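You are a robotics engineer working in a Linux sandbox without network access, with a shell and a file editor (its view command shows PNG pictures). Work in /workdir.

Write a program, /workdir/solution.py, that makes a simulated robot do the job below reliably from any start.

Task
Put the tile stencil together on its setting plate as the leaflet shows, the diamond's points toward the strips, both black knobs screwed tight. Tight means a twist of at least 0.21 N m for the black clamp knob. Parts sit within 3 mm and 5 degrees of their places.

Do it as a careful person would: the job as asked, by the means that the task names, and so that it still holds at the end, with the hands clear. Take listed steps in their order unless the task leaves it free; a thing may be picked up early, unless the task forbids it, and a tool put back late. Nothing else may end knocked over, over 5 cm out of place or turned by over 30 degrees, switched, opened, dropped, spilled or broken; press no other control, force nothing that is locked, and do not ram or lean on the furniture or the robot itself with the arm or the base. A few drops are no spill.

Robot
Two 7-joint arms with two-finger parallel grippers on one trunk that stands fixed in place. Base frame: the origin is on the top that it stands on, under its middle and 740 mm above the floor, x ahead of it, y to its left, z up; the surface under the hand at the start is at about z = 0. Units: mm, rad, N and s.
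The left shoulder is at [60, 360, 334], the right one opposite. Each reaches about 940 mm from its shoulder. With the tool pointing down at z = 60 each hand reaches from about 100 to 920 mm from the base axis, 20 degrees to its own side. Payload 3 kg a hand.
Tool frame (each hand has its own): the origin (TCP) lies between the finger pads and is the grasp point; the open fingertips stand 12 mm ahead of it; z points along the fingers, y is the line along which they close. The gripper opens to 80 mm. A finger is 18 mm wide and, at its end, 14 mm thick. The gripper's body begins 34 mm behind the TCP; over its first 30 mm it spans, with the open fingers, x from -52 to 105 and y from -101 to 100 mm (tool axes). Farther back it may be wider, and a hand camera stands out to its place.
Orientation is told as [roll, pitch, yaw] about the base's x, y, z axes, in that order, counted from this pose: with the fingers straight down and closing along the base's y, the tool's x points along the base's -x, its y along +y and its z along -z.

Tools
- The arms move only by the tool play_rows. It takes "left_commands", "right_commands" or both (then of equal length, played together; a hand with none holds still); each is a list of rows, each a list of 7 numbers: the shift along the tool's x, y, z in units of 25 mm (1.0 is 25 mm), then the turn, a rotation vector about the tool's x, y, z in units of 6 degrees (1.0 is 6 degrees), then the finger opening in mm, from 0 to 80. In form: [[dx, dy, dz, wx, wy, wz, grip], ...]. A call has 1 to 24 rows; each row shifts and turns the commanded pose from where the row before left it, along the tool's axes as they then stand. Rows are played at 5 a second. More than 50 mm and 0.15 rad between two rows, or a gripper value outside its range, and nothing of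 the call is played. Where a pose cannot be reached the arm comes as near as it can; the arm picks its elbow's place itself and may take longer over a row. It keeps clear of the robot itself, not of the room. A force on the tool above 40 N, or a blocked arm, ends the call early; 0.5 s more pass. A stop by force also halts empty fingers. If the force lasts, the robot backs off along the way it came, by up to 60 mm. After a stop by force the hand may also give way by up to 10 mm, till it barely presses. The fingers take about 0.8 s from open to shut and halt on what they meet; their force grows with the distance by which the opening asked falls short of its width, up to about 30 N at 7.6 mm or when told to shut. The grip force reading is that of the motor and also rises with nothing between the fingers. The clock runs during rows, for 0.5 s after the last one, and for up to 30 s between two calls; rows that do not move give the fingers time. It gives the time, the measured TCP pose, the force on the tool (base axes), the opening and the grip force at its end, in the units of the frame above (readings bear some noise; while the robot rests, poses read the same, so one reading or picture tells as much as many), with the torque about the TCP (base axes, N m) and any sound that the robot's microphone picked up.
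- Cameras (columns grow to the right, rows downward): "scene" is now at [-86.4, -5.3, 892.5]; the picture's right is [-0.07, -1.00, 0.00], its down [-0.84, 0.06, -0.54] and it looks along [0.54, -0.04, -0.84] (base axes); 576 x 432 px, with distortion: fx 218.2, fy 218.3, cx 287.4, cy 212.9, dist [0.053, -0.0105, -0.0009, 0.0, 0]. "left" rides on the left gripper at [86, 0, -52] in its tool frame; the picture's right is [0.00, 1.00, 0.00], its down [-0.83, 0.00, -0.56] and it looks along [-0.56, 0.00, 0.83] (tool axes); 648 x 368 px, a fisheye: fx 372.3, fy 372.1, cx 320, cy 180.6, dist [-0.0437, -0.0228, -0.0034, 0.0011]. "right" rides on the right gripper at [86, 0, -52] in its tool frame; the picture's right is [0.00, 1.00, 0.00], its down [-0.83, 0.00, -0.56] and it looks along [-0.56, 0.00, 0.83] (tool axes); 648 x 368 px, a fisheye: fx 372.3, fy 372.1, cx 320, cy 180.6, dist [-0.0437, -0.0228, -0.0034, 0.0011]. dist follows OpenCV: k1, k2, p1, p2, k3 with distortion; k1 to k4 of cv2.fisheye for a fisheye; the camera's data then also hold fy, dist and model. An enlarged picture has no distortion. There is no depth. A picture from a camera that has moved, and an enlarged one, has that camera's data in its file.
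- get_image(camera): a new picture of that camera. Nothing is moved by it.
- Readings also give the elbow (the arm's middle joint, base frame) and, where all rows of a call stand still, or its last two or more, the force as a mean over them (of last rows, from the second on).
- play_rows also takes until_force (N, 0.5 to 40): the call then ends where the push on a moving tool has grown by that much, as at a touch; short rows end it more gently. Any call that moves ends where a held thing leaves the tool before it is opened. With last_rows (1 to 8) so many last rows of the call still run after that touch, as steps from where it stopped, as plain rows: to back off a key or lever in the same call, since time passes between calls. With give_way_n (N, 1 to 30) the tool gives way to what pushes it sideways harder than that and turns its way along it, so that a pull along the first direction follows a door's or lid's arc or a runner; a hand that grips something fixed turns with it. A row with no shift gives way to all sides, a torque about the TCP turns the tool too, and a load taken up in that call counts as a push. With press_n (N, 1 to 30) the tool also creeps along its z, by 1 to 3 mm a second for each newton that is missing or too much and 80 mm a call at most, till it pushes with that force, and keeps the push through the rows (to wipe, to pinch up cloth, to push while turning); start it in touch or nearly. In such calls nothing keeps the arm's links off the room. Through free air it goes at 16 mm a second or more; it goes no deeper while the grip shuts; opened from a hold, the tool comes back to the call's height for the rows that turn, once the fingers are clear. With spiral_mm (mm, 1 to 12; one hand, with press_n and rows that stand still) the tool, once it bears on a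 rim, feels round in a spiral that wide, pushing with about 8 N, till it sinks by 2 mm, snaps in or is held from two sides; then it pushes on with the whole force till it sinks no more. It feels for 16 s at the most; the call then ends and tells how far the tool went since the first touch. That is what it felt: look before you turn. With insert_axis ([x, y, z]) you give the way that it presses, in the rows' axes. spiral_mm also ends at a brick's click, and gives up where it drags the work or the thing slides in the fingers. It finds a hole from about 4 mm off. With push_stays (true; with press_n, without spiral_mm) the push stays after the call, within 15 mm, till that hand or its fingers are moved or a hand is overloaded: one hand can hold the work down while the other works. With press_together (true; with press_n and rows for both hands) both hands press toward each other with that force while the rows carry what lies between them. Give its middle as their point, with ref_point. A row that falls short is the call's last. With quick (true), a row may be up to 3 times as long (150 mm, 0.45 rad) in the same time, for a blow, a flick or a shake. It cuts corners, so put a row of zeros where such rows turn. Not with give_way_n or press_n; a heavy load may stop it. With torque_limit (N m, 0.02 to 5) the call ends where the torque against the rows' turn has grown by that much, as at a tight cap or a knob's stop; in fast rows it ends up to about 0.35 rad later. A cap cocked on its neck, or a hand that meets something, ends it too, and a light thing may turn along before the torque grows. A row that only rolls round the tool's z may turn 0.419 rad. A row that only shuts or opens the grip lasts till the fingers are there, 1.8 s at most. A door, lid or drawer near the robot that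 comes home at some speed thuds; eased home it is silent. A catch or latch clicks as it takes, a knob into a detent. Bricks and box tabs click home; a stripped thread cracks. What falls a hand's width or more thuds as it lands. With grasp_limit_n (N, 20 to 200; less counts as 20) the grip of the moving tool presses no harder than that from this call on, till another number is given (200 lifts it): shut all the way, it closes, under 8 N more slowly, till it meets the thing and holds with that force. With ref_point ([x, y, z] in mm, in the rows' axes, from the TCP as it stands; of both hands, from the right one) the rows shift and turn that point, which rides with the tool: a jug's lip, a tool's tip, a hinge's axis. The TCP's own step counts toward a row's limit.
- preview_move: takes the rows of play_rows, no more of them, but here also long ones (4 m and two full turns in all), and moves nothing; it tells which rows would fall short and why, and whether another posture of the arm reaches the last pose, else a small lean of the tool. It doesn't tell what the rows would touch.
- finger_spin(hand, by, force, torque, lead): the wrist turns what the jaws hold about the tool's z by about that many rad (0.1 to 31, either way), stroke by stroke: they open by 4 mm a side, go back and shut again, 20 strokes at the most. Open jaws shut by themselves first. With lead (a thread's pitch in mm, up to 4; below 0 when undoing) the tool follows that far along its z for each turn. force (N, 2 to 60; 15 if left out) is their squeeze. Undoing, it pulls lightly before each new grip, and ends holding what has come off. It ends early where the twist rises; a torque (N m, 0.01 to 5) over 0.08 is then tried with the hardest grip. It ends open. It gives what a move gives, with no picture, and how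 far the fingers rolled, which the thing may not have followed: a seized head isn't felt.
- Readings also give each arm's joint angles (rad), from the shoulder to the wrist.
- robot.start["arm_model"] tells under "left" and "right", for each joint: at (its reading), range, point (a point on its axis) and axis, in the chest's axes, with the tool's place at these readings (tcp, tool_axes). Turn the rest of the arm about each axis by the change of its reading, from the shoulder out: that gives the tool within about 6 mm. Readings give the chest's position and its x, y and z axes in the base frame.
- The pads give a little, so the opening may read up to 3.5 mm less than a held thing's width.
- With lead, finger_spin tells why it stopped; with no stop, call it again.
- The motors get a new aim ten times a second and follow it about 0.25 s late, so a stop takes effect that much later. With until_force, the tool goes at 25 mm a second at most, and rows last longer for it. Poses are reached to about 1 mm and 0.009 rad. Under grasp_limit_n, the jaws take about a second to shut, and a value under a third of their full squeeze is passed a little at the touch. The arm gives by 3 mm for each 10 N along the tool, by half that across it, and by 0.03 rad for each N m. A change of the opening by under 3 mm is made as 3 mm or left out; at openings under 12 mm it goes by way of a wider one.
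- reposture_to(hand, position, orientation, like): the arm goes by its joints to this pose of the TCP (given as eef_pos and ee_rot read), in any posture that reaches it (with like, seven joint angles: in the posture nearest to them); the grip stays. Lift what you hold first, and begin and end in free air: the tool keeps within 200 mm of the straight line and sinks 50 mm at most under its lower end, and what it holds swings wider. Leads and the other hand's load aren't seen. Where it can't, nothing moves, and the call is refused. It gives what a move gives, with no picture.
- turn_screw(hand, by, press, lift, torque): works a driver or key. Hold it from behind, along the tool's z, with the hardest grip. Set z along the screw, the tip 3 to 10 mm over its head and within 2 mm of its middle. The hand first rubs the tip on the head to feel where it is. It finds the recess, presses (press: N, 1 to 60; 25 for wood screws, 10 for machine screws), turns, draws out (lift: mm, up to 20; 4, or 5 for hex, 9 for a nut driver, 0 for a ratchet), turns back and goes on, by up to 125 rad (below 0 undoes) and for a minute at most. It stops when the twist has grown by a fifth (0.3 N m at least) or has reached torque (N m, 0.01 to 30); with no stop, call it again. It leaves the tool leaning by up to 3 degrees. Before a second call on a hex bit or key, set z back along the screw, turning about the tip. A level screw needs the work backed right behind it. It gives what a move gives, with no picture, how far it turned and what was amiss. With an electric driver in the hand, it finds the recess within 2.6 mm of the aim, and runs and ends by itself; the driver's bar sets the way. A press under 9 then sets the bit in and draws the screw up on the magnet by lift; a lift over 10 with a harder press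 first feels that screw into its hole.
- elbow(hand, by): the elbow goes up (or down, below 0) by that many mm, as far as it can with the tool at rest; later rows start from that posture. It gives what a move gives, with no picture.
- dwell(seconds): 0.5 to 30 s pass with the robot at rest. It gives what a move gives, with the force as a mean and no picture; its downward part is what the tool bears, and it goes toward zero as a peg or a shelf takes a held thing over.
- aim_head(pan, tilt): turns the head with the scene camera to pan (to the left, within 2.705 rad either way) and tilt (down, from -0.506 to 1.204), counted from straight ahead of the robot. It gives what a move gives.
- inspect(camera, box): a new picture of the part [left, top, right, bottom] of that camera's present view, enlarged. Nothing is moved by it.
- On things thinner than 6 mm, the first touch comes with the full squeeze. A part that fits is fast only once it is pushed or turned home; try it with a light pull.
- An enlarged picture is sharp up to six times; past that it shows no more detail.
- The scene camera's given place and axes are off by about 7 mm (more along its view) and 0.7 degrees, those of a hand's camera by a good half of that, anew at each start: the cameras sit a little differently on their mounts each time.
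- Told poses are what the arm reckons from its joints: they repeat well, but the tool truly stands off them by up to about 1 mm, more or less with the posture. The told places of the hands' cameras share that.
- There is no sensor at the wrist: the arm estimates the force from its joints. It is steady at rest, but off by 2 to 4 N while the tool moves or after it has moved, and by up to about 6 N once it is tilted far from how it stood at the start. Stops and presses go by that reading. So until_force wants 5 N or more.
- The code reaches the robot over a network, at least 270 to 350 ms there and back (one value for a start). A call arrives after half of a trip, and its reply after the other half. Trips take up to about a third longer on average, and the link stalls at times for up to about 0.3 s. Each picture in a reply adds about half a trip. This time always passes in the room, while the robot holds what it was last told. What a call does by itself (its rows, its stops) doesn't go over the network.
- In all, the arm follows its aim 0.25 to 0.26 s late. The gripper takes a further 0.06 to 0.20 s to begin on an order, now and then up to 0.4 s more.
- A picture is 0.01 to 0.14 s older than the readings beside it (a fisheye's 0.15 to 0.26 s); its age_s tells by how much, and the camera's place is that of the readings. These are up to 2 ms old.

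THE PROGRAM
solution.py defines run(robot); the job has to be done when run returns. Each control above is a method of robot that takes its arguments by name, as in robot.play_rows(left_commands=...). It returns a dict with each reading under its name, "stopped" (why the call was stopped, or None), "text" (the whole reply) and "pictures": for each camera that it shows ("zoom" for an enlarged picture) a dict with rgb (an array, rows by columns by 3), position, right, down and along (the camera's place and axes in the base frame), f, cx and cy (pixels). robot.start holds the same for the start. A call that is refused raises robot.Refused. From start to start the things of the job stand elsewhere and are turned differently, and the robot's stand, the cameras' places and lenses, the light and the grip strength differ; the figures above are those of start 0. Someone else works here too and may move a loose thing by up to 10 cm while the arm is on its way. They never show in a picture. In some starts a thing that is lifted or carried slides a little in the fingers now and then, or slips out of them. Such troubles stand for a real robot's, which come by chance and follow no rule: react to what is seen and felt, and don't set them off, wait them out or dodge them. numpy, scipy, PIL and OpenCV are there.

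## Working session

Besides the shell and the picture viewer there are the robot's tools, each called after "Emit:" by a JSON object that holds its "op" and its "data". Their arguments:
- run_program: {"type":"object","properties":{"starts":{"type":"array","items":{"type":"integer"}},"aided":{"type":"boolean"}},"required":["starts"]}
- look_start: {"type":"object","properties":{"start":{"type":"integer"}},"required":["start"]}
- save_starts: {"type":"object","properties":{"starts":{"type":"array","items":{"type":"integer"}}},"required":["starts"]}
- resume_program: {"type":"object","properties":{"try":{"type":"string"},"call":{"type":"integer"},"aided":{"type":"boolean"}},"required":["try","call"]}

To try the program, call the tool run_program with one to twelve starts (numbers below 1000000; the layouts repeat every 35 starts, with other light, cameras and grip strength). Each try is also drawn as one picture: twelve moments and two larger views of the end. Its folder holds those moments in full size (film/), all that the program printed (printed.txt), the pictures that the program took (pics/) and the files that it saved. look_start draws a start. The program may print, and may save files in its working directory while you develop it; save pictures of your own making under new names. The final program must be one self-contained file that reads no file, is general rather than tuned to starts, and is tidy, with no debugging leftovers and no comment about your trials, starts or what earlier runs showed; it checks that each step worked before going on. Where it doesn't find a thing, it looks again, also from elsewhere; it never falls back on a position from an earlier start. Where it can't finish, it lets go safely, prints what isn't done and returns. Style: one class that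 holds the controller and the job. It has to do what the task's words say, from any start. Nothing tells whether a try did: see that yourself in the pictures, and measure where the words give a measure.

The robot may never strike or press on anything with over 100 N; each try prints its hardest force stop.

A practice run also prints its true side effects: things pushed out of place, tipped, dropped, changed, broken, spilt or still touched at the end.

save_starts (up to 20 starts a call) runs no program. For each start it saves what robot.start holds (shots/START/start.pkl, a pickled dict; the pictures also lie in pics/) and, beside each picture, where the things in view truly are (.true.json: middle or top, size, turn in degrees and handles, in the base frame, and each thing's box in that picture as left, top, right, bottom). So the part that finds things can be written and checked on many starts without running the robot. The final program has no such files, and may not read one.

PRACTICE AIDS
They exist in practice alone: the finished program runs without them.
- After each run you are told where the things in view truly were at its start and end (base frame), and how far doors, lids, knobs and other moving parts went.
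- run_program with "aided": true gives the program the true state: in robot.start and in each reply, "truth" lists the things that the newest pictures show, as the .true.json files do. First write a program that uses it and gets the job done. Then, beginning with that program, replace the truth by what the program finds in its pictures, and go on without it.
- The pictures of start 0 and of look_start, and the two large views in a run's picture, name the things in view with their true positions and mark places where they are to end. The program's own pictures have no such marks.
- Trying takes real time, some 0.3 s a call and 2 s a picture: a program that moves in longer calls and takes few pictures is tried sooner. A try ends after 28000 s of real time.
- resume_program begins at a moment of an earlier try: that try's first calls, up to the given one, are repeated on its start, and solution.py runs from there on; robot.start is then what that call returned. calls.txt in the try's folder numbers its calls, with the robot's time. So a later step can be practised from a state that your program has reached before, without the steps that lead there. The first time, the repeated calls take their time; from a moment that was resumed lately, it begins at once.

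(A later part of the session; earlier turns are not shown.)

```bash
cd /workdir; cat src/30_vision.py src/40_find.py
```

```text
# ---------------------------------------------------------------- pictures

def make_view(picture, camera, blockers=()):
    """A picture with the pose of its camera and the triangles that block its sight."""
    rgb = picture['rgb'].astype(np.float32)
    corner = 1.0 if picture.get('model') == 'fisheye' else 0.5
    return Record(rgb=cv2.GaussianBlur(rgb, (0, 0), 0.7), camera=camera, eye=camera[:3, 3],
                  focal=np.array([picture['f'], picture.get('fy', picture['f'])]),
                  middle=np.array([picture['cx'], picture['cy']]) - corner, size=np.array(rgb.shape[1::-1]),
                  lens=picture.get('model'), dist=picture.get('dist'), blockers=list(blockers), colours=None)


def camera_of(picture):
    axes = np.c_[picture['right'], picture['down'], picture['along']]
    return pose(picture['position'], Rotation.from_matrix(axes).as_matrix())


def stitched(pictures):
    """Joins enlarged pictures of one camera at rest, evening out their exposure."""
    focal = np.mean([p['f'] for p in pictures])
    spans = [(np.array([(0, 0), p['rgb'].shape[1::-1]]) - (p['cx'], p['cy'])) * focal / p['f'] for p in pictures]
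    low, high = np.min(spans, (0, 1)), np.max(spans, (0, 1))
    size = tuple((high - low).astype(int))
    total = np.zeros((*size[::-1], 4), np.float32)
    for picture, span in zip(pictures, spans):
        scale = focal / picture['f']
        warp = np.c_[np.eye(2) * scale, span[0] - low + (scale - 1) / 2]
        layer = np.dstack([picture['rgb'], np.ones(picture['rgb'].shape[:2])]).astype(np.float32)
        layer = cv2.warpAffine(layer, warp, size)
        shared = (layer[..., 3] > 0.99) & (total[..., 3] > 0.99)
        if shared.any():
            layer[..., :3] *= np.median((total[shared, :3] / total[shared, 3:] + 1) / (layer[shared, :3] + 1), 0)
        total += layer
    return dict(pictures[0], rgb=total[..., :3] / np.maximum(total[..., 3:], 1e-3), f=focal, cx=-low[0], cy=-low[1])


def project(view, points):
    local = (points - view.eye) @ view.camera[:3, :3]
    plane = local[..., :2] / np.maximum(local[..., 2:], 1.0)
    if view.lens == 'fisheye':
        radius = np.maximum(norm(plane, axis=-1, keepdims=True), 1e-9)
        angle = np.arctan(radius)
        plane = plane * angle * np.polyval([*view.dist[::-1], 1], np.minimum(angle, 1.2) ** 2) / radius
    elif view.lens:
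        squared = np.minimum((plane ** 2).sum(-1, keepdims=True), 4.0)
        plane = plane * np.polyval([view.dist[1], view.dist[0], 1], squared)
    return plane * view.focal + view.middle


def in_picture(view, pixels, margin=3):
    return ((pixels > margin) & (pixels < view.size - 1 - margin)).all(-1)


def sample(image, pixels):
    """Image values at a two-dimensional array of pixel places."""
    return cv2.remap(image, pixels.astype(np.float32), None, cv2.INTER_LINEAR, borderMode=cv2.BORDER_REPLICATE)


def hidden(eye, points, triangles):
    """Which of the points lie behind one of the triangles, seen from the eye."""
    rays = (points - eye).astype(np.float32)
    if not len(rays):
        return np.zeros(0, bool)
    a, b, c = (triangles - eye).astype(np.float32).transpose(1, 0, 2)
    normal = np.cross(b - a, c - a)
    front = (normal * a).sum(1) < 0
    a, b, c, normal = a[front], b[front], c[front], normal[front]
    rays *= 1 - 0.5 / norm(rays, axis=1, keepdims=True)
    hit = rays @ normal.T < (normal * a).sum(1)
    for first, second in ((a, b), (b, c), (c, a)):
        hit &= rays @ np.cross(first, second).T <= 0
    return hit.any(1)


def thinned(items, most):
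    return items[np.linspace(0, len(items) - 1, min(most, len(items))).astype(int)]


def seen_edges(view, model, place, others, most=600):
    """The indices of the model's edge samples that the view shows."""
    points = apply(place, model.edge)
    facing = np.einsum('nkd,nd->nk', model.flanks, (view.eye - points) @ place[:3, :3]) > 0
    keep = np.where(model.sharp, facing.any(1), facing[:, 0] != facing[:, 1])
    chosen = thinned(np.flatnonzero(keep & in_picture(view, project(view, points))), most)
    triangles = np.concatenate([apply(place, model.triangles), *others, *view.blockers])
    return chosen[~hidden(view.eye, points[chosen], triangles)]


def edge_matches(view, model, place, others, reach):
    """For each visible edge sample, the picture's strongest edges within reach (mm) across it."""
    chosen = seen_edges(view, model, place, others)
    if len(chosen) < 8:
        return None
    points = apply(place, model.edge[chosen])
    pixels = project(view, points)
    along = unit(project(view, points + 0.1 * model.tangent[chosen] @ place[:3, :3].T) - pixels)
    across = along[:, ::-1] * (1, -1)
    scale = view.focal[0] / norm(points - view.eye, axis=1)
    half = int(np.clip(2 * reach * np.median(scale), 8, 120))
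    line = pixels[:, None] + across[:, None] * (np.arange(-half - 2, half + 3) / 2)[None, :, None]
    profile = sum(sample(view.rgb, line + along[:, None] * shift) for shift in (-1.5, 0, 1.5)) / 3
    slope = norm(profile[:, 4:] - profile[:, :-4], axis=2)
    left, peak, right = slope[:, :-2], slope[:, 1:-1], slope[:, 2:]
    contrast = peak / (25 + profile[:, 3:-3].mean(2))
    strength = np.where((peak > left) & (peak >= right), contrast ** 2 / (contrast ** 2 + 0.15 ** 2), 0)
    strength *= np.minimum(1, 3 * peak / (peak.max(1, keepdims=True) + 1e-6))
    shift = (np.arange(1 - half, half) + (left - right) / np.minimum(2 * (left + right - 2 * peak), -1e-6)) / 2
    best = np.argsort(-strength, axis=1)[:, :4]
    return Record(view=view, local=model.edge[chosen], across=across, scale=scale,
                  target=(pixels * across).sum(1)[:, None] + np.take_along_axis(shift, best, 1),
                  strength=np.take_along_axis(strength, best, 1))


def fit(model, place, views, others, reach, sigma, prior=None):
    """Moves a model until its edges lie on those of the pictures.

    sigma tells how far it may stand off the prior pose: six spreads in base axes, or their
    covariance. The result holds the pose and the share of edges that were met.
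    """
    prior = place if prior is None else prior
    stiffness = inv(sigma if np.ndim(sigma) == 2 else np.diag(np.square(sigma)))
    result = Record(pose=place, met=0.0, count=0, information=np.zeros((6, 6)))
    for widths in (reach * np.geomspace(0.6, 0.2, 6), reach * np.geomspace(0.25, 0.03, 7)):
        matches = [m for m in (edge_matches(v, model, place, others, 2 * widths[0]) for v in views) if m]
        if not matches:
            return result
        for width in widths:
            centre = apply(place, model.centre)
            information, pull, met = np.zeros((6, 6)), np.zeros(6), []
            for m in matches:
                points = apply(place, m.local)
                spots = (project(m.view, points + 0.1 * np.eye(4, 3, -1)[:, None]) * m.across).sum(2)
                slope = (spots[1:] - spots[0]).T / 0.1
                jacobian = np.c_[slope, np.cross(points - centre, slope)]
                miss = m.target - spots[0][:, None]
                spread = np.hypot(width * m.scale, 0.6)
                weight = m.strength * np.exp(-0.5 * (miss / spread[:, None]) ** 2)
                weight /= (0.2 + weight.sum(1, keepdims=True)) * 9 * spread[:, None] ** 2
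                information += jacobian.T @ (jacobian * weight.sum(1)[:, None])
                pull += jacobian.T @ (weight * miss).sum(1)
                met.append((m.strength * np.exp(-0.5 * (miss / np.hypot(0.2 * m.scale, 0.6)[:, None]) ** 2)).max(1))
            step = np.linalg.solve(information + stiffness, pull + stiffness @ offset(place, prior, model.centre))
            place = nudged(place, step, centre)
        met = np.concatenate(met)
        result = Record(pose=place, met=met.mean(), count=len(met), information=information)
    return result


# ---------------------------------------------------------------- finding things

def ramp(values, zero, one):
    return np.clip((values - zero) / (one - zero), 0, 1)


def colours_of(view):
    """How much each pixel looks like each material, from 0 to 1."""
    if view.colours is None:
        chroma = -np.diff(np.log(view.rgb + 4), axis=2)
        light = view.rgb.mean(2)
        spots = project(view, np.mgrid[100:520:6, -500:600:6, 6:7].reshape(3, -1).T)
        column, row = spots[in_picture(view, spots)].astype(int).T
        tint = chroma[row, column]
        wood = (np.abs(tint - 0.3) < 0.13).all(1) & (np.abs(tint[:, 0] - tint[:, 1]) < 0.1)
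        cast, usual = 0, np.median(light)
        if wood.sum() > max(20, 0.1 * len(wood)):
            cast, usual = np.median(tint[wood], 0) - 0.3, np.median(light[row, column][wood])
        red, yellow = (chroma - cast).transpose(2, 0, 1)
        grey = ramp(yellow - red, 0.2, 0.11) * ramp(red, 0.22, 0.14)
        view.colours = {
            'brass': ramp(yellow, 0.41, 0.55) * ramp(red - 0.3 * yellow, 0.33, 0.26),
            'copper': ramp(yellow, 0.25, 0.36) * ramp(red - 0.3 * yellow, 0.25, 0.33),
            'board': ramp(np.hypot(red - 0.29, yellow - 0.29), 0.22, 0.13),
            'black': np.maximum(grey * ramp(light, 1.6 * usual, 1.2 * usual),
                                ramp(light, 0.55 * usual, 0.35 * usual) * ramp(yellow, 0.5, 0.35)),
            'white': ramp(yellow - red, 0.2, 0.11) * ramp(red, 0.26, 0.19) * ramp(light, usual, 1.4 * usual)}
    return view.colours


def stances(kind):
    """The ways in which a thing may lie, as rotations."""
    def ways(tilt, spins, span, step):
        return [turn(Z * np.radians(yaw)) @ turn(X * np.radians(tilt)) @ turn(Z * np.radians(spin))
                for yaw in np.arange(-span / 2, span / 2, step) for spin in spins]

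    if kind == 'ring':
        return [np.eye(3)] + ways(22, [0], 360, 45) + ways(90, [0], 180, 15)
    if kind == 'diamond':
        return ways(0, [0], 90, 10) + ways(25, range(0, 90, 15), 360, 45) + ways(90, [0], 180, 10)
    if kind == 'knob':
        return [np.eye(3), turn(X * np.pi)] + [r for tilt in (25, 58, 90, 150) for r in ways(tilt, [0], 360, 30)]
    if kind in ('board', 'leaflet'):
        return ways(0, [0], 40, 2)
    if kind == 'plate':
        return ways(0, [0], 90, 3)
    return ways(0, [0], 180, 3) + ([] if kind == 'frame' else ways(90, [0], 360, 3))


def silhouette(triangles, eye, level, corner, pixel, shape):
    """The shadow that triangles throw from the eye onto a level grid."""
    facing = np.cross(triangles[:, 1] - triangles[:, 0], triangles[:, 2] - triangles[:, 0])
    rays = triangles[((eye - triangles[:, 0]) * facing).sum(1) > 0] - eye
    spots = eye[:2] + rays[..., :2] * (level - eye[2]) / np.minimum(rays[..., 2:], -1)
    image = np.zeros(shape, np.uint8)
    for triangle in np.clip((spots - corner) / pixel * 16, -1e6, 1e6).astype(np.int32):
        cv2.fillConvexPoly(image, triangle, 1, shift=4)
    return image


def colour_match(view, model, place, others):
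    """How well the visible surface of a model has its colours, and how much of it is visible."""
    points = apply(place, model.skin)
    facing = (unit(view.eye - points) * (model.skin_normal @ place[:3, :3].T)).sum(1)
    chosen = thinned(np.flatnonzero(facing > 0), 400)
    whole = facing[chosen].sum()
    chosen = chosen[in_picture(view, project(view, points[chosen]))]
    own = apply(place, model.triangles)
    chosen = chosen[~hidden(view.eye, points[chosen], np.concatenate([own, *others, *view.blockers]))]
    total = 0.0
    for colour in set(model.skin_colour[chosen]):
        part = chosen[model.skin_colour[chosen] == colour]
        total += sample(colours_of(view)[colour], project(view, points[part])[None])[0] @ facing[part]
    return total / (facing[chosen].sum() + 1e-6), facing[chosen].sum() / whole


def measure(model, place, view, others, reach, sigma):
    """A coarse and a fine fit, scored by edges and colour."""
    result = fit(model, place, [view], others, reach, sigma)
    result = fit(model, result.pose, [view], others, reach / 2, sigma, place)
    result.colour, result.share = colour_match(view, model, result.pose, others)
    result.score = result.met * min(1.0, 1.25 * result.colour) * min(1.0, 4 * result.share)
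    return result


def new_thing(kind, place):
    return Record(kind=kind, model=MODELS[kind], pose=place, placed=False)


def centre_of(thing):
    return apply(thing.pose, thing.model.centre)


def triangles_in(things):
    return [apply(thing.pose, thing.model.triangles) for thing in things]


def propose(kind, view, known, middle, span, floors):
    """Rough poses of a kind of thing that cover patches of its colour, the best first."""
    model = MODELS[kind]
    paint = np.max([image for name, image in colours_of(view).items() if np.mean(model.skin_colour == name) > 0.15], 0)
    pixel, level = np.clip(model.radius / 45, 0.8, 4.0), floors[0] + model.centre[2]
    half = int((1.2 * model.radius + 20) / pixel)
    reach = np.broadcast_to(span, 2) + half * pixel
    corner = middle[:2] - reach
    grid = np.meshgrid(*(np.arange(low, low + 2 * size, pixel) for low, size in zip(corner, reach)))
    pixels = project(view, np.dstack([*grid, np.full_like(grid[0], level)]))
    field = (1.5 * sample(paint, pixels) - 0.5) * in_picture(view, pixels)
    cover = triangles_in(t for t in known if t.kind not in ('board', 'plate')) + view.blockers
    if cover:
        taken = silhouette(np.concatenate(cover), view.eye, level, corner, pixel, field.shape)
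        field *= 1 - cv2.dilate(taken, np.ones((3, 3)))
    patches = cv2.morphologyEx((field > 0.25).astype(np.uint8), cv2.MORPH_CLOSE, np.ones((7, 7)))
    field = np.pad(field.astype(np.float32), half)
    proposals = []
    for left, top, width, height, area in cv2.connectedComponentsWithStats(patches)[2][1:]:
        if np.hypot(width, height) * pixel < 0.8 * model.radius or area < 60:
            continue
        spot = corner + pixel * np.array([left + width / 2, top + height / 2])
        window = field[top:top + height + 2 * half, left:left + width + 2 * half]
        for rotation, floor in itertools.product(stances(kind), floors):
            centre = rotation @ model.centre
            z = floor + centre[2] - (model.corners @ rotation[2]).min()
            ratio = (view.eye[2] - z) / (view.eye[2] - level)
            place = pose(view.eye + ratio * (np.r_[spot, level] - view.eye) - centre, rotation)
            inside = silhouette(apply(place, model.triangles), view.eye, level, spot - half * pixel, pixel,
                                (2 * half + 1,) * 2)
            band = cv2.dilate(inside, np.ones((7, 7))) - inside
            template = inside / np.float32(inside.sum() + 1) - 0.6 * band / np.float32(band.sum() + 1)
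            _, best, _, at = cv2.minMaxLoc(cv2.matchTemplate(window, template.astype(np.float32), cv2.TM_CCORR))
            place[:2, 3] += ratio * (corner + pixel * (np.array([left, top]) + at) - spot)
            if best > 0.2 and (np.abs(apply(place, model.centre) - middle)[:2] < span).all():
                proposals.append((best, place))
    proposals = sorted(proposals, key=lambda p: -p[0])[:50]
    return [place for _, place in sorted(proposals, key=lambda p: -p[0] - colour_match(view, model, p[1], [])[0])]


def find(kind, view, known, middle, span, floors=(6.0,), guesses=()):
    """The best match of a kind of thing within span of a place that no known thing accounts for."""
    model, others = MODELS[kind], triangles_in(t for t in known if t.kind != 'board')
    sway = 0.01 if kind in ('board', 'leaflet', 'plate') else 0.3
    best = Record(pose=None, score=0.0)
    for place in [*guesses, *propose(kind, view, known, np.array(middle, float), span, floors)[:10]]:
        result = measure(model, place, view, others, np.clip(model.radius / 18, 3, 8), (20, 20, 8, sway, sway, 0.5))
        tilt = tilt_of(result.pose)
        result.score *= 1 + 0.08 * (tilt < 0.07) + 0.1 * (tilt < 0.7)
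        centre = apply(result.pose, model.centre)
        if result.score > best.score and all(t.kind != kind or norm(centre_of(t) - centre) > 15 for t in known):
            best = result
    return best
```

```bash
cd /workdir; cat src/50_hand.py src/60_ctrl.py
```

```text
# ---------------------------------------------------------------- the robot

HANDS = ('left', 'right')
CAMERA = pose((86.4, 0, -52), Rotation.from_matrix([[0, -0.827, -0.562], [1, 0, 0], [0, -0.562, 0.827]]).as_matrix())
PARKED = np.array([-2.3, -0.2, 0, 1.0, 0, 1.8, 0])
READY = np.array([0.2, -0.45, 0, 2.4, 0, 1.19, 0.2])
HAND_BODY = [((-21, 21), (-101, 101), (-110, -34)), ((-52, -21), (-17, 17), (-82, -44)),
             ((70, 92), (-15, 15), (-82, -47)), ((30, 106), (-15, 15), (-95, -60)),
             ((-46, 46), (-46, 46), (-230, -100))]
CUBE = np.array(list(itertools.product((0, 1), repeat=3)))


def finger_boxes(opening):
    boxes = []
    for side in (-1, 1):
        for half, inner, outer, zs in ((9, 0, 14, (-6, 12)), (10, 4, 21, (-15, -6)), (10.5, 10, 26, (-34, -15))):
            boxes.append(((-half, half), sorted(side * (opening / 2 + np.array([inner, outer]))), zs))
    return boxes


def hand_boxes(opening):
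    return np.array(HAND_BODY + finger_boxes(opening), float)


def box_corners(boxes):
    return (boxes[:, None, :, 0] + CUBE * (boxes[:, None, :, 1] - boxes[:, None, :, 0])).reshape(-1, 3)


def finger_triangles(tool, opening):
    faces = np.array([face for box in finger_boxes(opening) for face in block(*box)])
    return apply(tool, np.r_[faces[:, :3], faces[:, [0, 2, 3]]])


def box_distance(points, boxes):
    """From each point to the nearest of the boxes; below zero inside."""
    beyond = np.abs(points[:, None] - boxes.mean(2)) - (boxes[..., 1] - boxes[..., 0]) / 2
    return (norm(np.maximum(beyond, 0), axis=2) + np.minimum(beyond.max(2), 0)).min(1)


def tool_at(place, yaw=0.0, lean=0.0):
    """A tool pose that points down; a lean above zero lifts the camera's side."""
    return pose(place, turn(Z * yaw) @ turn(Y * lean) @ TOOL_DOWN)


def backed(tool, distance):
    return tool @ pose(-Z * distance)


def stops_along(start, path, stride, swing=0.14):
    """The poses of a path from its start on, with more of them put in to keep the steps short."""
    stops = [start]
    for goal in path:
        distance, angle = apart(start, goal)
        count = int(max(1, np.ceil(distance / stride), np.ceil(angle / swing)))
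        stops += [blend(start, goal, (i + 1) / count) for i in range(count)]
        start = goal
    return stops


def rows_through(stops, grip):
    steps = [inv(a) @ b for a, b in zip(stops, stops[1:])]
    return [[*(step[:3, 3] / 25).tolist(), *(turn_of(step) / np.radians(6)).tolist(), float(grip)] for step in steps]


def forward(arm, joints):
    """The tool's pose, the joints' axes and a point on each axis."""
    chain, axes, points = np.eye(4), [], []
    for axis, point, angle in zip(arm.axes, arm.points, joints - arm.zero):
        axes.append(chain[:3, :3] @ axis)
        points.append(chain[:3, :3] @ point + chain[:3, 3])
        rotation = turn(axis * angle)
        chain = chain @ pose(point - rotation @ point, rotation)
    return chain @ arm.tool, np.array(axes), np.array(points)


def solve(arm, goal, joints):
    """Joint angles near the given ones that reach a pose with the elbow up, or None."""
    low, high = arm.limits.T + np.array([[1], [-1]]) * (0.1, 0.1, 0.1, 0.025, 0.1, 0.06, 0.12)
    for attempt in range(25):
        tool, axes, points = forward(arm, joints)
        miss = np.r_[(goal[:3, 3] - tool[:3, 3]) / 300, cv2.Rodrigues(goal[:3, :3] @ tool[:3, :3].T)[0].ravel()]
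        if attempt > 1 and np.abs(miss).max() < 2e-3:
            return joints
        jacobian = np.r_[np.cross(axes, tool[:3, 3] - points).T / 300, axes.T]
        drift = -joints * (0, 0, 0.4, 0, 0, 0, 0) * (attempt < 5)
        step = drift + jacobian.T @ np.linalg.solve(jacobian @ jacobian.T + 5e-4 * np.eye(6), miss - jacobian @ drift)
        joints = np.clip(joints + step * min(1, 0.5 / (np.abs(step).max() + 1e-9)), low, high)
    return None


def posture(arm, goal):
    """Joint angles that reach a pose, found without regard to where the arm is now, or None."""
    heading = np.angle(complex(*(goal[:2, 3] - 200 * goal[:2, 2] - arm.points[0, :2])))
    seed = np.array([heading * arm.axes[0, 2], 0.2, 0, 2.1, 0, 0.85, 0])
    tool, axes, _ = forward(arm, seed)
    change = tool[:3, :3].T @ goal[:3, :3]
    roll = np.arctan2(change[1, 0] - change[0, 1], change[0, 0] + change[1, 1]) * np.sign(axes[6] @ tool[:3, 2])
    middle = arm.limits[6].mean()
    seed[6] = (roll - middle + np.pi) % (2 * np.pi) - np.pi + middle
    return solve(arm, goal, np.clip(seed, *arm.limits.T))


# ---------------------------------------------------------------- how the parts are held and where they go

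def seats(xy, z, yaws):
    return [[flat(x, y, z, yaw) for yaw in np.radians(yaws)] for x, y in xy]


TABLE = (380, 50, 0), (310, 570)   # the middle and the half-size of the part of the table that is searched
LOOK_BACK = 75.0                   # a part is measured from this far behind its grasp
STRADDLE = 18.0                    # the fingers open this much wider than a part
ROUND = range(0, 360, 15)
STRIP_HOLDS = [((0, 0, 14), (0, 0, 7.5), 0), ((50, 0, 18.5), (0, 0, 7.5), 1.5), ((-50, 0, 18.5), (0, 0, 7.5), 1.5)]
CELL_HOLDS = [((0, 0, 17.5), (0, 0, 7.5), 0), ((0, 0, 11), (0, 0, 3), 2)]
KNOB_HOLDS = [((0, 0, 13.5), (0, 0, 6), 0), ((0, 0, 12), (5, 0, 8), 2), ((0, 0, 12), (-5, 0, 8), 2)]

# The leaflet's steps. holds: a point of the part, the point between the pads that goes there, and a cost.
# seats: for each part of the kind, its equivalent poses. entry: the height over its seat at which it first
# touches. release: the greatest height over its seat at which it may be let go.
PARTS = {
    'frame': Record(width=4, holds=[((0, y, 16), (0, 0, 0), 0) for y in (-73, 73)], yaws=(0, 180),
                    seats=seats([(0, 0)], PLATE_TOP, range(0, 360, 90)), entry=8, release=0),
    'brass strip': Record(width=3, holds=STRIP_HOLDS, yaws=(0, 180),
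                          seats=seats([(0, STRIP_AT), (0, -STRIP_AT)], 0, (0, 180)), entry=HEIGHT, release=6),
    'copper strip': Record(width=3, holds=STRIP_HOLDS, yaws=(0, 180),
                           seats=seats([(STRIP_AT, 0), (-STRIP_AT, 0)], 0, (90, 270)), entry=HEIGHT, release=4),
    'ring': Record(width=44, holds=CELL_HOLDS, yaws=ROUND,
                   seats=seats(itertools.product((CELL_AT, -CELL_AT), repeat=2), 0, ROUND), entry=HEIGHT, release=15),
    'diamond': Record(width=31, holds=CELL_HOLDS, yaws=range(0, 360, 90),
                      seats=seats([(0, 0)], 0, range(45, 360, 90)), entry=HEIGHT, release=15),
    'handle': Record(width=28, holds=[((0, 0, 35), (0, 0, 3), 0)], yaws=range(0, 360, 30),
                     seats=seats([(0, 0)], HEIGHT, (0, 180)), entry=STUD_TOP - HEIGHT, release=0),
    'knob': Record(width=27.5, holds=KNOB_HOLDS, yaws=ROUND,
                   seats=seats([(STUD_AT, 0), (-STUD_AT, 0)], HEIGHT + BAR, ROUND), entry=STUD_TOP - HEIGHT - BAR,
                   release=0)}


def grasps(kind):
    """The ways to hold a kind of part: the tool's pose in the part's axes, and a cost."""
    part = PARTS[kind]
    for (spot, pad, cost), yaw, lean in itertools.product(part.holds, np.radians(part.yaws), range(-165, 180, 15)):
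        if abs(lean) <= 45 or not (kind == 'frame' or 'strip' in kind):
            yield Record(tool=tool_at(spot, yaw, np.radians(lean)) @ pose(-np.array(pad)), yaw=yaw, lean=lean,
                         width=part.width,
                         cost=cost + min(abs(lean), 45) / 30 + (abs(np.cos(yaw)) if kind == 'handle' else 0))


def canonical(kind, place):
    """Of the poses that look alike, the one that is nearest to upright and has a level y axis."""
    if kind in ('ring', 'diamond') and place[2, 2] < 0:
        place = place @ pose(Z * HEIGHT, turn(X * np.pi))
    if kind in ('ring', 'knob'):
        place = place @ flat(0, 0, 0, np.arctan2(place[2, 1], place[2, 0]))
    return place


class Setback(Exception):
    """A step went wrong in a way that a fresh look and another try may mend."""


class Failure(Exception):
    """The job cannot be finished."""


class StencilJob:
    """Controls the arms and cameras, and does the job."""

    def __init__(self, robot):
        self.robot = robot
        self.state = robot.start
        self.arms = {}
        for hand in HANDS:
            model, chest = robot.start['arm_model'][hand], np.array(robot.start['chest position'])
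            self.arms[hand] = Record(
                axes=unit(np.array(model['axis'])), points=model['point'] + chest, zero=np.array(model['at']),
                limits=np.array(model['range']), tool=pose(model['tcp'] + chest, np.array(model['tool_axes']).T),
                at=self.told_pose(hand), grip=80.0, parked=False, mount=np.eye(4), load=None, hold=None)
        self.things = []
        self.scene_fix = np.eye(4)

    # ------------------------------------------------------------ the world as it is known

    def thing(self, kind):
        return next((t for t in self.things if t.kind == kind), None)

    def resting(self, *apart_from):
        """The things that are in no hand."""
        excluded = [*apart_from, *(arm.load for arm in self.arms.values())]
        return [t for t in self.things if not any(t is other for other in excluded)]

    def over_ground(self, points):
        """The heights of points over the board, or over the table beside it."""
        board = self.thing('board')
        if board is None:
            return points[..., 2]
        inside = (np.abs(apply(inv(board.pose), points)[..., :2]) < board.model.corners.max(0)[:2]).all(-1)
        return points[..., 2] - BOARD_TOP * inside

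    def gaps(self, tool, opening, things):
        """How far the hand stays from the ground and from things."""
        boxes = hand_boxes(opening)
        corners = apply(tool, box_corners(boxes))
        low, high = corners.min(0) - 25, corners.max(0) + 25
        ground, gap = min(25.0, self.over_ground(corners).min()), 25.0
        for thing in things:
            centre = centre_of(thing)
            if norm(centre - np.clip(centre, low, high)) > thing.model.radius:
                continue
            points = apply(inv(tool) @ thing.pose, thing.model.edge if thing.kind == 'board' else thing.model.cloud)
            points = points[(np.abs(points - (27, 0, -109)) < (104, 126, 146)).all(1)]
            if len(points):
                gap = min(gap, box_distance(points, boxes).min())
        return ground, gap

    def load_gap(self, model, place, things):
        """How far a part at this pose stays from things other than the board."""
        centre = apply(place, model.centre)
        clouds = [apply(t.pose, t.model.cloud) for t in things
                  if t.kind != 'board' and norm(centre_of(t) - centre) < t.model.radius + model.radius + 50]
        if not clouds:
            return 50.0
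        points = apply(place, thinned(model.cloud, 200))
        return min(50.0, cKDTree(np.concatenate(clouds), balanced_tree=False).query(points, distance_upper_bound=50)[0].min())

    def trunk_gap(self, tool):
        """How much room the hand has toward the arms' bases and the head's pole."""
        heights = np.arange(0, 400, 10.0)
        posts = [(*arm.points[0, :2], 90) for arm in self.arms.values()] + [(0, 0, 25)]
        return min(box_distance(apply(inv(tool), np.outer(heights, Z) + (x, y, 0)), hand_boxes(40)).min() - radius
                   for x, y, radius in posts)

    # ------------------------------------------------------------ moving

    def told_pose(self, hand):
        rotation = Rotation.from_euler('xyz', self.state[hand + '_ee_rot']).as_matrix()
        return pose(self.state[hand + '_eef_pos'], rotation @ TOOL_DOWN)

    def joints(self, hand):
        return np.array(self.state[hand + '_joint angles'])

    def play(self, hand, path, stride=40.0, rest=0, **options):
        """Moves the tool through the poses of a path; tells whether it got to the end."""
        arm = self.arms[hand]
        stops = stops_along(arm.at, path, stride)
        stops += stops[-1:] * rest
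        for first in range(0, len(stops) - 1, 24):
            batch = stops[first:first + 25]
            self.state = self.robot.play_rows(**{hand + '_commands': rows_through(batch, arm.grip)}, **options)
            distance, angle = apart(self.told_pose(hand), batch[-1])
            if self.state['stopped'] or distance > 6 or angle > 0.06:
                arm.at = self.told_pose(hand)
                return False
            arm.at = batch[-1]
        return True

    def move(self, hand, path, **options):
        if not self.play(hand, path, **options):
            raise Setback(f"the {hand} arm did not get through: {self.state['stopped']}")

    def feel(self, hand, goal, force=8.0):
        """Moves slowly and stops at a touch; returns how far short of the goal the tool is then."""
        arrived = self.play(hand, [goal], stride=4.0, until_force=force)
        return 0.0 if arrived else apart(self.arms[hand].at, goal)[0]

    def set_grip(self, hand, opening):
        self.arms[hand].grip = opening
        self.play(hand, [], rest=3)
        return self.state[hand + '_opening']

    def in_reach(self, hand, path):
        stops = [self.arms[hand].at, *thinned(np.array(path[:-3] or path[:1]), 20), *path[-3:]]
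        reply = self.robot.preview_move(**{hand + '_commands': rows_through(stops, self.arms[hand].grip)})
        return not any('short' in key for key in reply)

    def reposture(self, hand, joints, goal=None):
        goal = forward(self.arms[hand], joints)[0] if goal is None else goal
        angles = Rotation.from_matrix(goal[:3, :3] @ TOOL_DOWN).as_euler('xyz')
        try:
            self.state = self.robot.reposture_to(hand=hand, position=goal[:3, 3].tolist(),
                                                 orientation=angles.tolist(), like=joints.tolist())
        except self.robot.Refused:
            return False
        self.arms[hand].at = self.told_pose(hand)
        return not self.state['stopped']

    def route(self, hand, goal):
        """A path to the goal that takes the hand and its load over everything, or None."""
        arm, things = self.arms[hand], self.resting()

        def is_free(tool):
            if min(self.gaps(tool, arm.grip, things)) < 14:
                return False
            return not arm.load or self.load_gap(arm.load.model, tool @ arm.hold, things) > 12

        for height in (0, 70, 90, 110, 140, 180, 240, 320):
            ends = [raised(tool, max(0, height - tool[2, 3])) for tool in (arm.at, goal)]
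            if not all(map(is_free, ends)):
                continue
            first, last = solve(arm, ends[0], self.joints(hand)), posture(arm, ends[1])
            if first is None or last is None:
                continue
            arc = [forward(arm, joints)[0] for joints in np.linspace(first, last, 25)]
            count = int(np.ceil(sum(np.max(np.divide(apart(a, b), (36, 0.125))) for a, b in zip(arc, arc[1:]))))
            path = [forward(arm, joints)[0] for joints in np.linspace(first, last, count + 1)[1:-1]]
            levels = np.linspace(ends[0][2, 3], ends[1][2, 3], count + 1)[1:-1]
            path = [raised(tool, level - tool[2, 3]) for tool, level in zip(path, levels)]
            if all(is_free(tool) and self.trunk_gap(tool) > 0 for tool in path):
                return ends[:int(height > arm.at[2, 3])] + path + ends[1:1 + int(height > goal[2, 3])] + [goal]
        return None

    def travel(self, hand, goal, onward=()):
        """Takes the tool to a goal from which it can go onward; tells whether there was a way."""
        self.wake(hand)
        path = self.route(hand, goal)
        if path is None or not self.in_reach(hand, path + list(onward)):
            return False
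        self.move(hand, path, rest=2)
        return True

    def park(self, hand):
        """Swings an arm out of the way and out of the scene camera's sight."""
        arm = self.arms[hand]
        if arm.parked:
            return
        self.move(hand, self.route(hand, forward(arm, READY)[0]) or [raised(arm.at, max(0, 330 - arm.at[2, 3]))])
        arm.parked = self.reposture(hand, PARKED)

    def wake(self, hand):
        """Makes this the arm that works, with the other one parked."""
        for other in HANDS:
            if other != hand and not self.arms[other].load:
                self.park(other)
        if self.arms[hand].parked:
            if not self.reposture(hand, READY):
                raise Setback(f'the {hand} arm found no way to the table')
            self.arms[hand].parked = False

    # ------------------------------------------------------------ looking

    def look(self, hand):
        """A view from a hand's camera. Its told place is steadier than the tool's own reading."""
        arm = self.arms[hand]
        picture = self.robot.get_image(camera=hand)['pictures'][hand]
        told = camera_of(picture)
        tool = told @ inv(CAMERA)
        view = make_view(picture, told @ arm.mount, [finger_triangles(tool, self.state[hand + '_opening'])])
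        view.tool = tool
        arm.at = blend(arm.at, tool, 0.7)
        return view

    def settled(self, kind, place, eye, limit):
        """Slides a pose along the line of sight, by limit at most, until it rests on the ground."""
        ray = eye - apply(place, MODELS[kind].centre)
        shifts = np.outer(np.arange(-limit, limit, 0.25), ray / ray[2])
        heights = self.over_ground(apply(place, thinned(MODELS[kind].edge, 300)) + shifts[:, None])
        first = np.argmax(np.quantile(heights, 0.02, axis=1) > -0.1)
        return canonical(kind, pose(shifts[first] * (first > 0)) @ place)

    def scene_views(self):
        """The scene camera's whole picture, and a finer one of the table in front of the robot."""
        for hand in HANDS:
            self.park(hand)
        self.state = self.robot.aim_head(pan=0.03, tilt=1.08)
        picture = self.robot.get_image(camera='scene')['pictures']['scene']
        whole = make_view(picture, self.scene_fix @ camera_of(picture))
        tiles = []
        for y in (430, 60, -310):
            spots = project(whole, np.array([(x, y + dy, 0) for x in (70, 690) for dy in (-170, 170)]))
            box = np.clip([spots.min(0), spots.max(0)], 0, whole.size).round().astype(int).ravel().tolist()
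            tiles.append(self.robot.inspect(camera='scene', box=box)['pictures']['zoom'])
        return whole, make_view(stitched(tiles), whole.camera)

    def find_bench(self):
        """Finds the board, the plate and the leaflet, and sets the cameras right by them."""
        for attempt in range(3):
            whole, fine = self.scene_views()
            board = find('board', fine, [], *TABLE, floors=(0.0,))
            plate = find('plate', fine, [], *TABLE, floors=(BOARD_TOP,))
            if min(board.score, plate.score) > 0.4:
                break
        else:
            raise Failure('the board and the setting plate were not found')
        seen = fit(MODELS['board'], board.pose, [fine], [], 3, (10, 10, 15, 0.03, 0.03, 0.05)).pose
        levelled = flat(*seen[:2, 3], 0, yaw_of(seen)) @ inv(seen)
        self.things = [new_thing('board', levelled @ seen)]
        self.things.append(new_thing('plate', self.settled('plate', levelled @ plate.pose, fine.eye, 30)))
        leaflet = find('leaflet', whole, [], (620, 50, 0), (200, 500), floors=(0.0,))
        if leaflet.score > 0.4:
            self.things.append(new_thing('leaflet', levelled @ leaflet.pose))
        rough = self.thing('plate').pose
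        for hand in HANDS:
            self.calibrate(hand)
        exact = self.thing('plate').pose
        shift = flat(*exact[:2, 3], 0, yaw_of(exact)) @ inv(flat(*rough[:2, 3], 0, yaw_of(rough)))
        for thing in self.resting(self.thing('plate')):
            thing.pose = shift @ thing.pose
        self.scene_fix = shift @ levelled
        fine.camera = self.scene_fix @ fine.camera
        fine.eye = fine.camera[:3, 3]
        return fine

    def calibrate(self, hand):
        """Finds how a hand's camera sits on its mount, from several views of the plate."""
        arm, plate = self.arms[hand], self.thing('plate')
        heading = np.angle(complex(*(plate.pose[:2, 3] - arm.points[0, :2])))
        sights = []
        for yaw, lean, distance in ((0, -0.3, 290), (1.0, -0.3, 290), (1.0, 0, 220), (0, 0.1, 190), (-0.6, -0.5, 260),
                                    (-1.4, 0, 220), (-1.4, -0.3, 290), (-2.3, -0.3, 260), (0.5, -0.5, 260)):
            tool = tool_at((0, 0, 0), heading + yaw * arm.axes[0, 2], lean)
            camera = tool @ CAMERA
            tool[:3, 3] = centre_of(plate) - distance * camera[:3, 2] - camera[:3, 3]
            if len(sights) < 7 and self.travel(hand, tool):
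                view = self.look(hand)
                found = find('plate', view, [], centre_of(plate), 130, floors=(BOARD_TOP,))
                if found.score > 0.4:
                    seen = fit(plate.model, found.pose, [view], [], 1.5, (8, 8, 8, 0.03, 0.03, 0.03)).pose
                    quarters = np.round((yaw_of(plate.pose) - yaw_of(seen)) / (np.pi / 2))
                    sights.append((view.camera, inv(view.camera) @ seen @ flat(0, 0, 0, quarters * np.pi / 2)))
        if len(sights) < 4:
            raise Failure(f'the {hand} camera did not see the setting plate')

        def misses(unknowns):
            mount, place = pose(unknowns[:3], turn(unknowns[3:6])), flat(*unknowns[6:8], BOARD_TOP, unknowns[8])
            return np.concatenate([offset(place, camera @ mount @ seen, Z * 6) * (1, 1, 1, 80, 80, 120)
                                   for camera, seen in sights] + [unknowns[:3] / 20])

        start = np.r_[np.zeros(6), plate.pose[:2, 3], yaw_of(plate.pose)]
        best = least_squares(misses, start, loss='soft_l1', f_scale=0.5, x_scale='jac').x
        arm.mount = pose(best[:3], turn(best[3:6]))
        plate.pose = flat(*best[6:8], BOARD_TOP, best[8])

    def take_stock(self, view):
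        """Finds all loose parts afresh in a view of the whole table."""
        self.things = [t for t in self.things if t.placed or t.kind not in PARTS]
        for kind in sorted(PARTS, key=lambda kind: -MODELS[kind].radius):
            for _ in range(len(PARTS[kind].seats) - sum(t.kind == kind for t in self.things)):
                found = find(kind, view, self.things, *TABLE)
                if found.score < 0.4:
                    break
                self.things.append(new_thing(kind, self.settled(kind, found.pose, view.eye, 30)))

    def observe(self, thing, view, span, floors=(6.0,)):
        """Measures a loose part from close by; tells whether it was seen."""
        found = find(thing.kind, view, self.resting(thing), centre_of(thing), span, floors, [thing.pose])
        if found.score > 0.45:
            thing.pose = self.settled(thing.kind, found.pose, view.eye, 2.5)
        return found.score > 0.45
```

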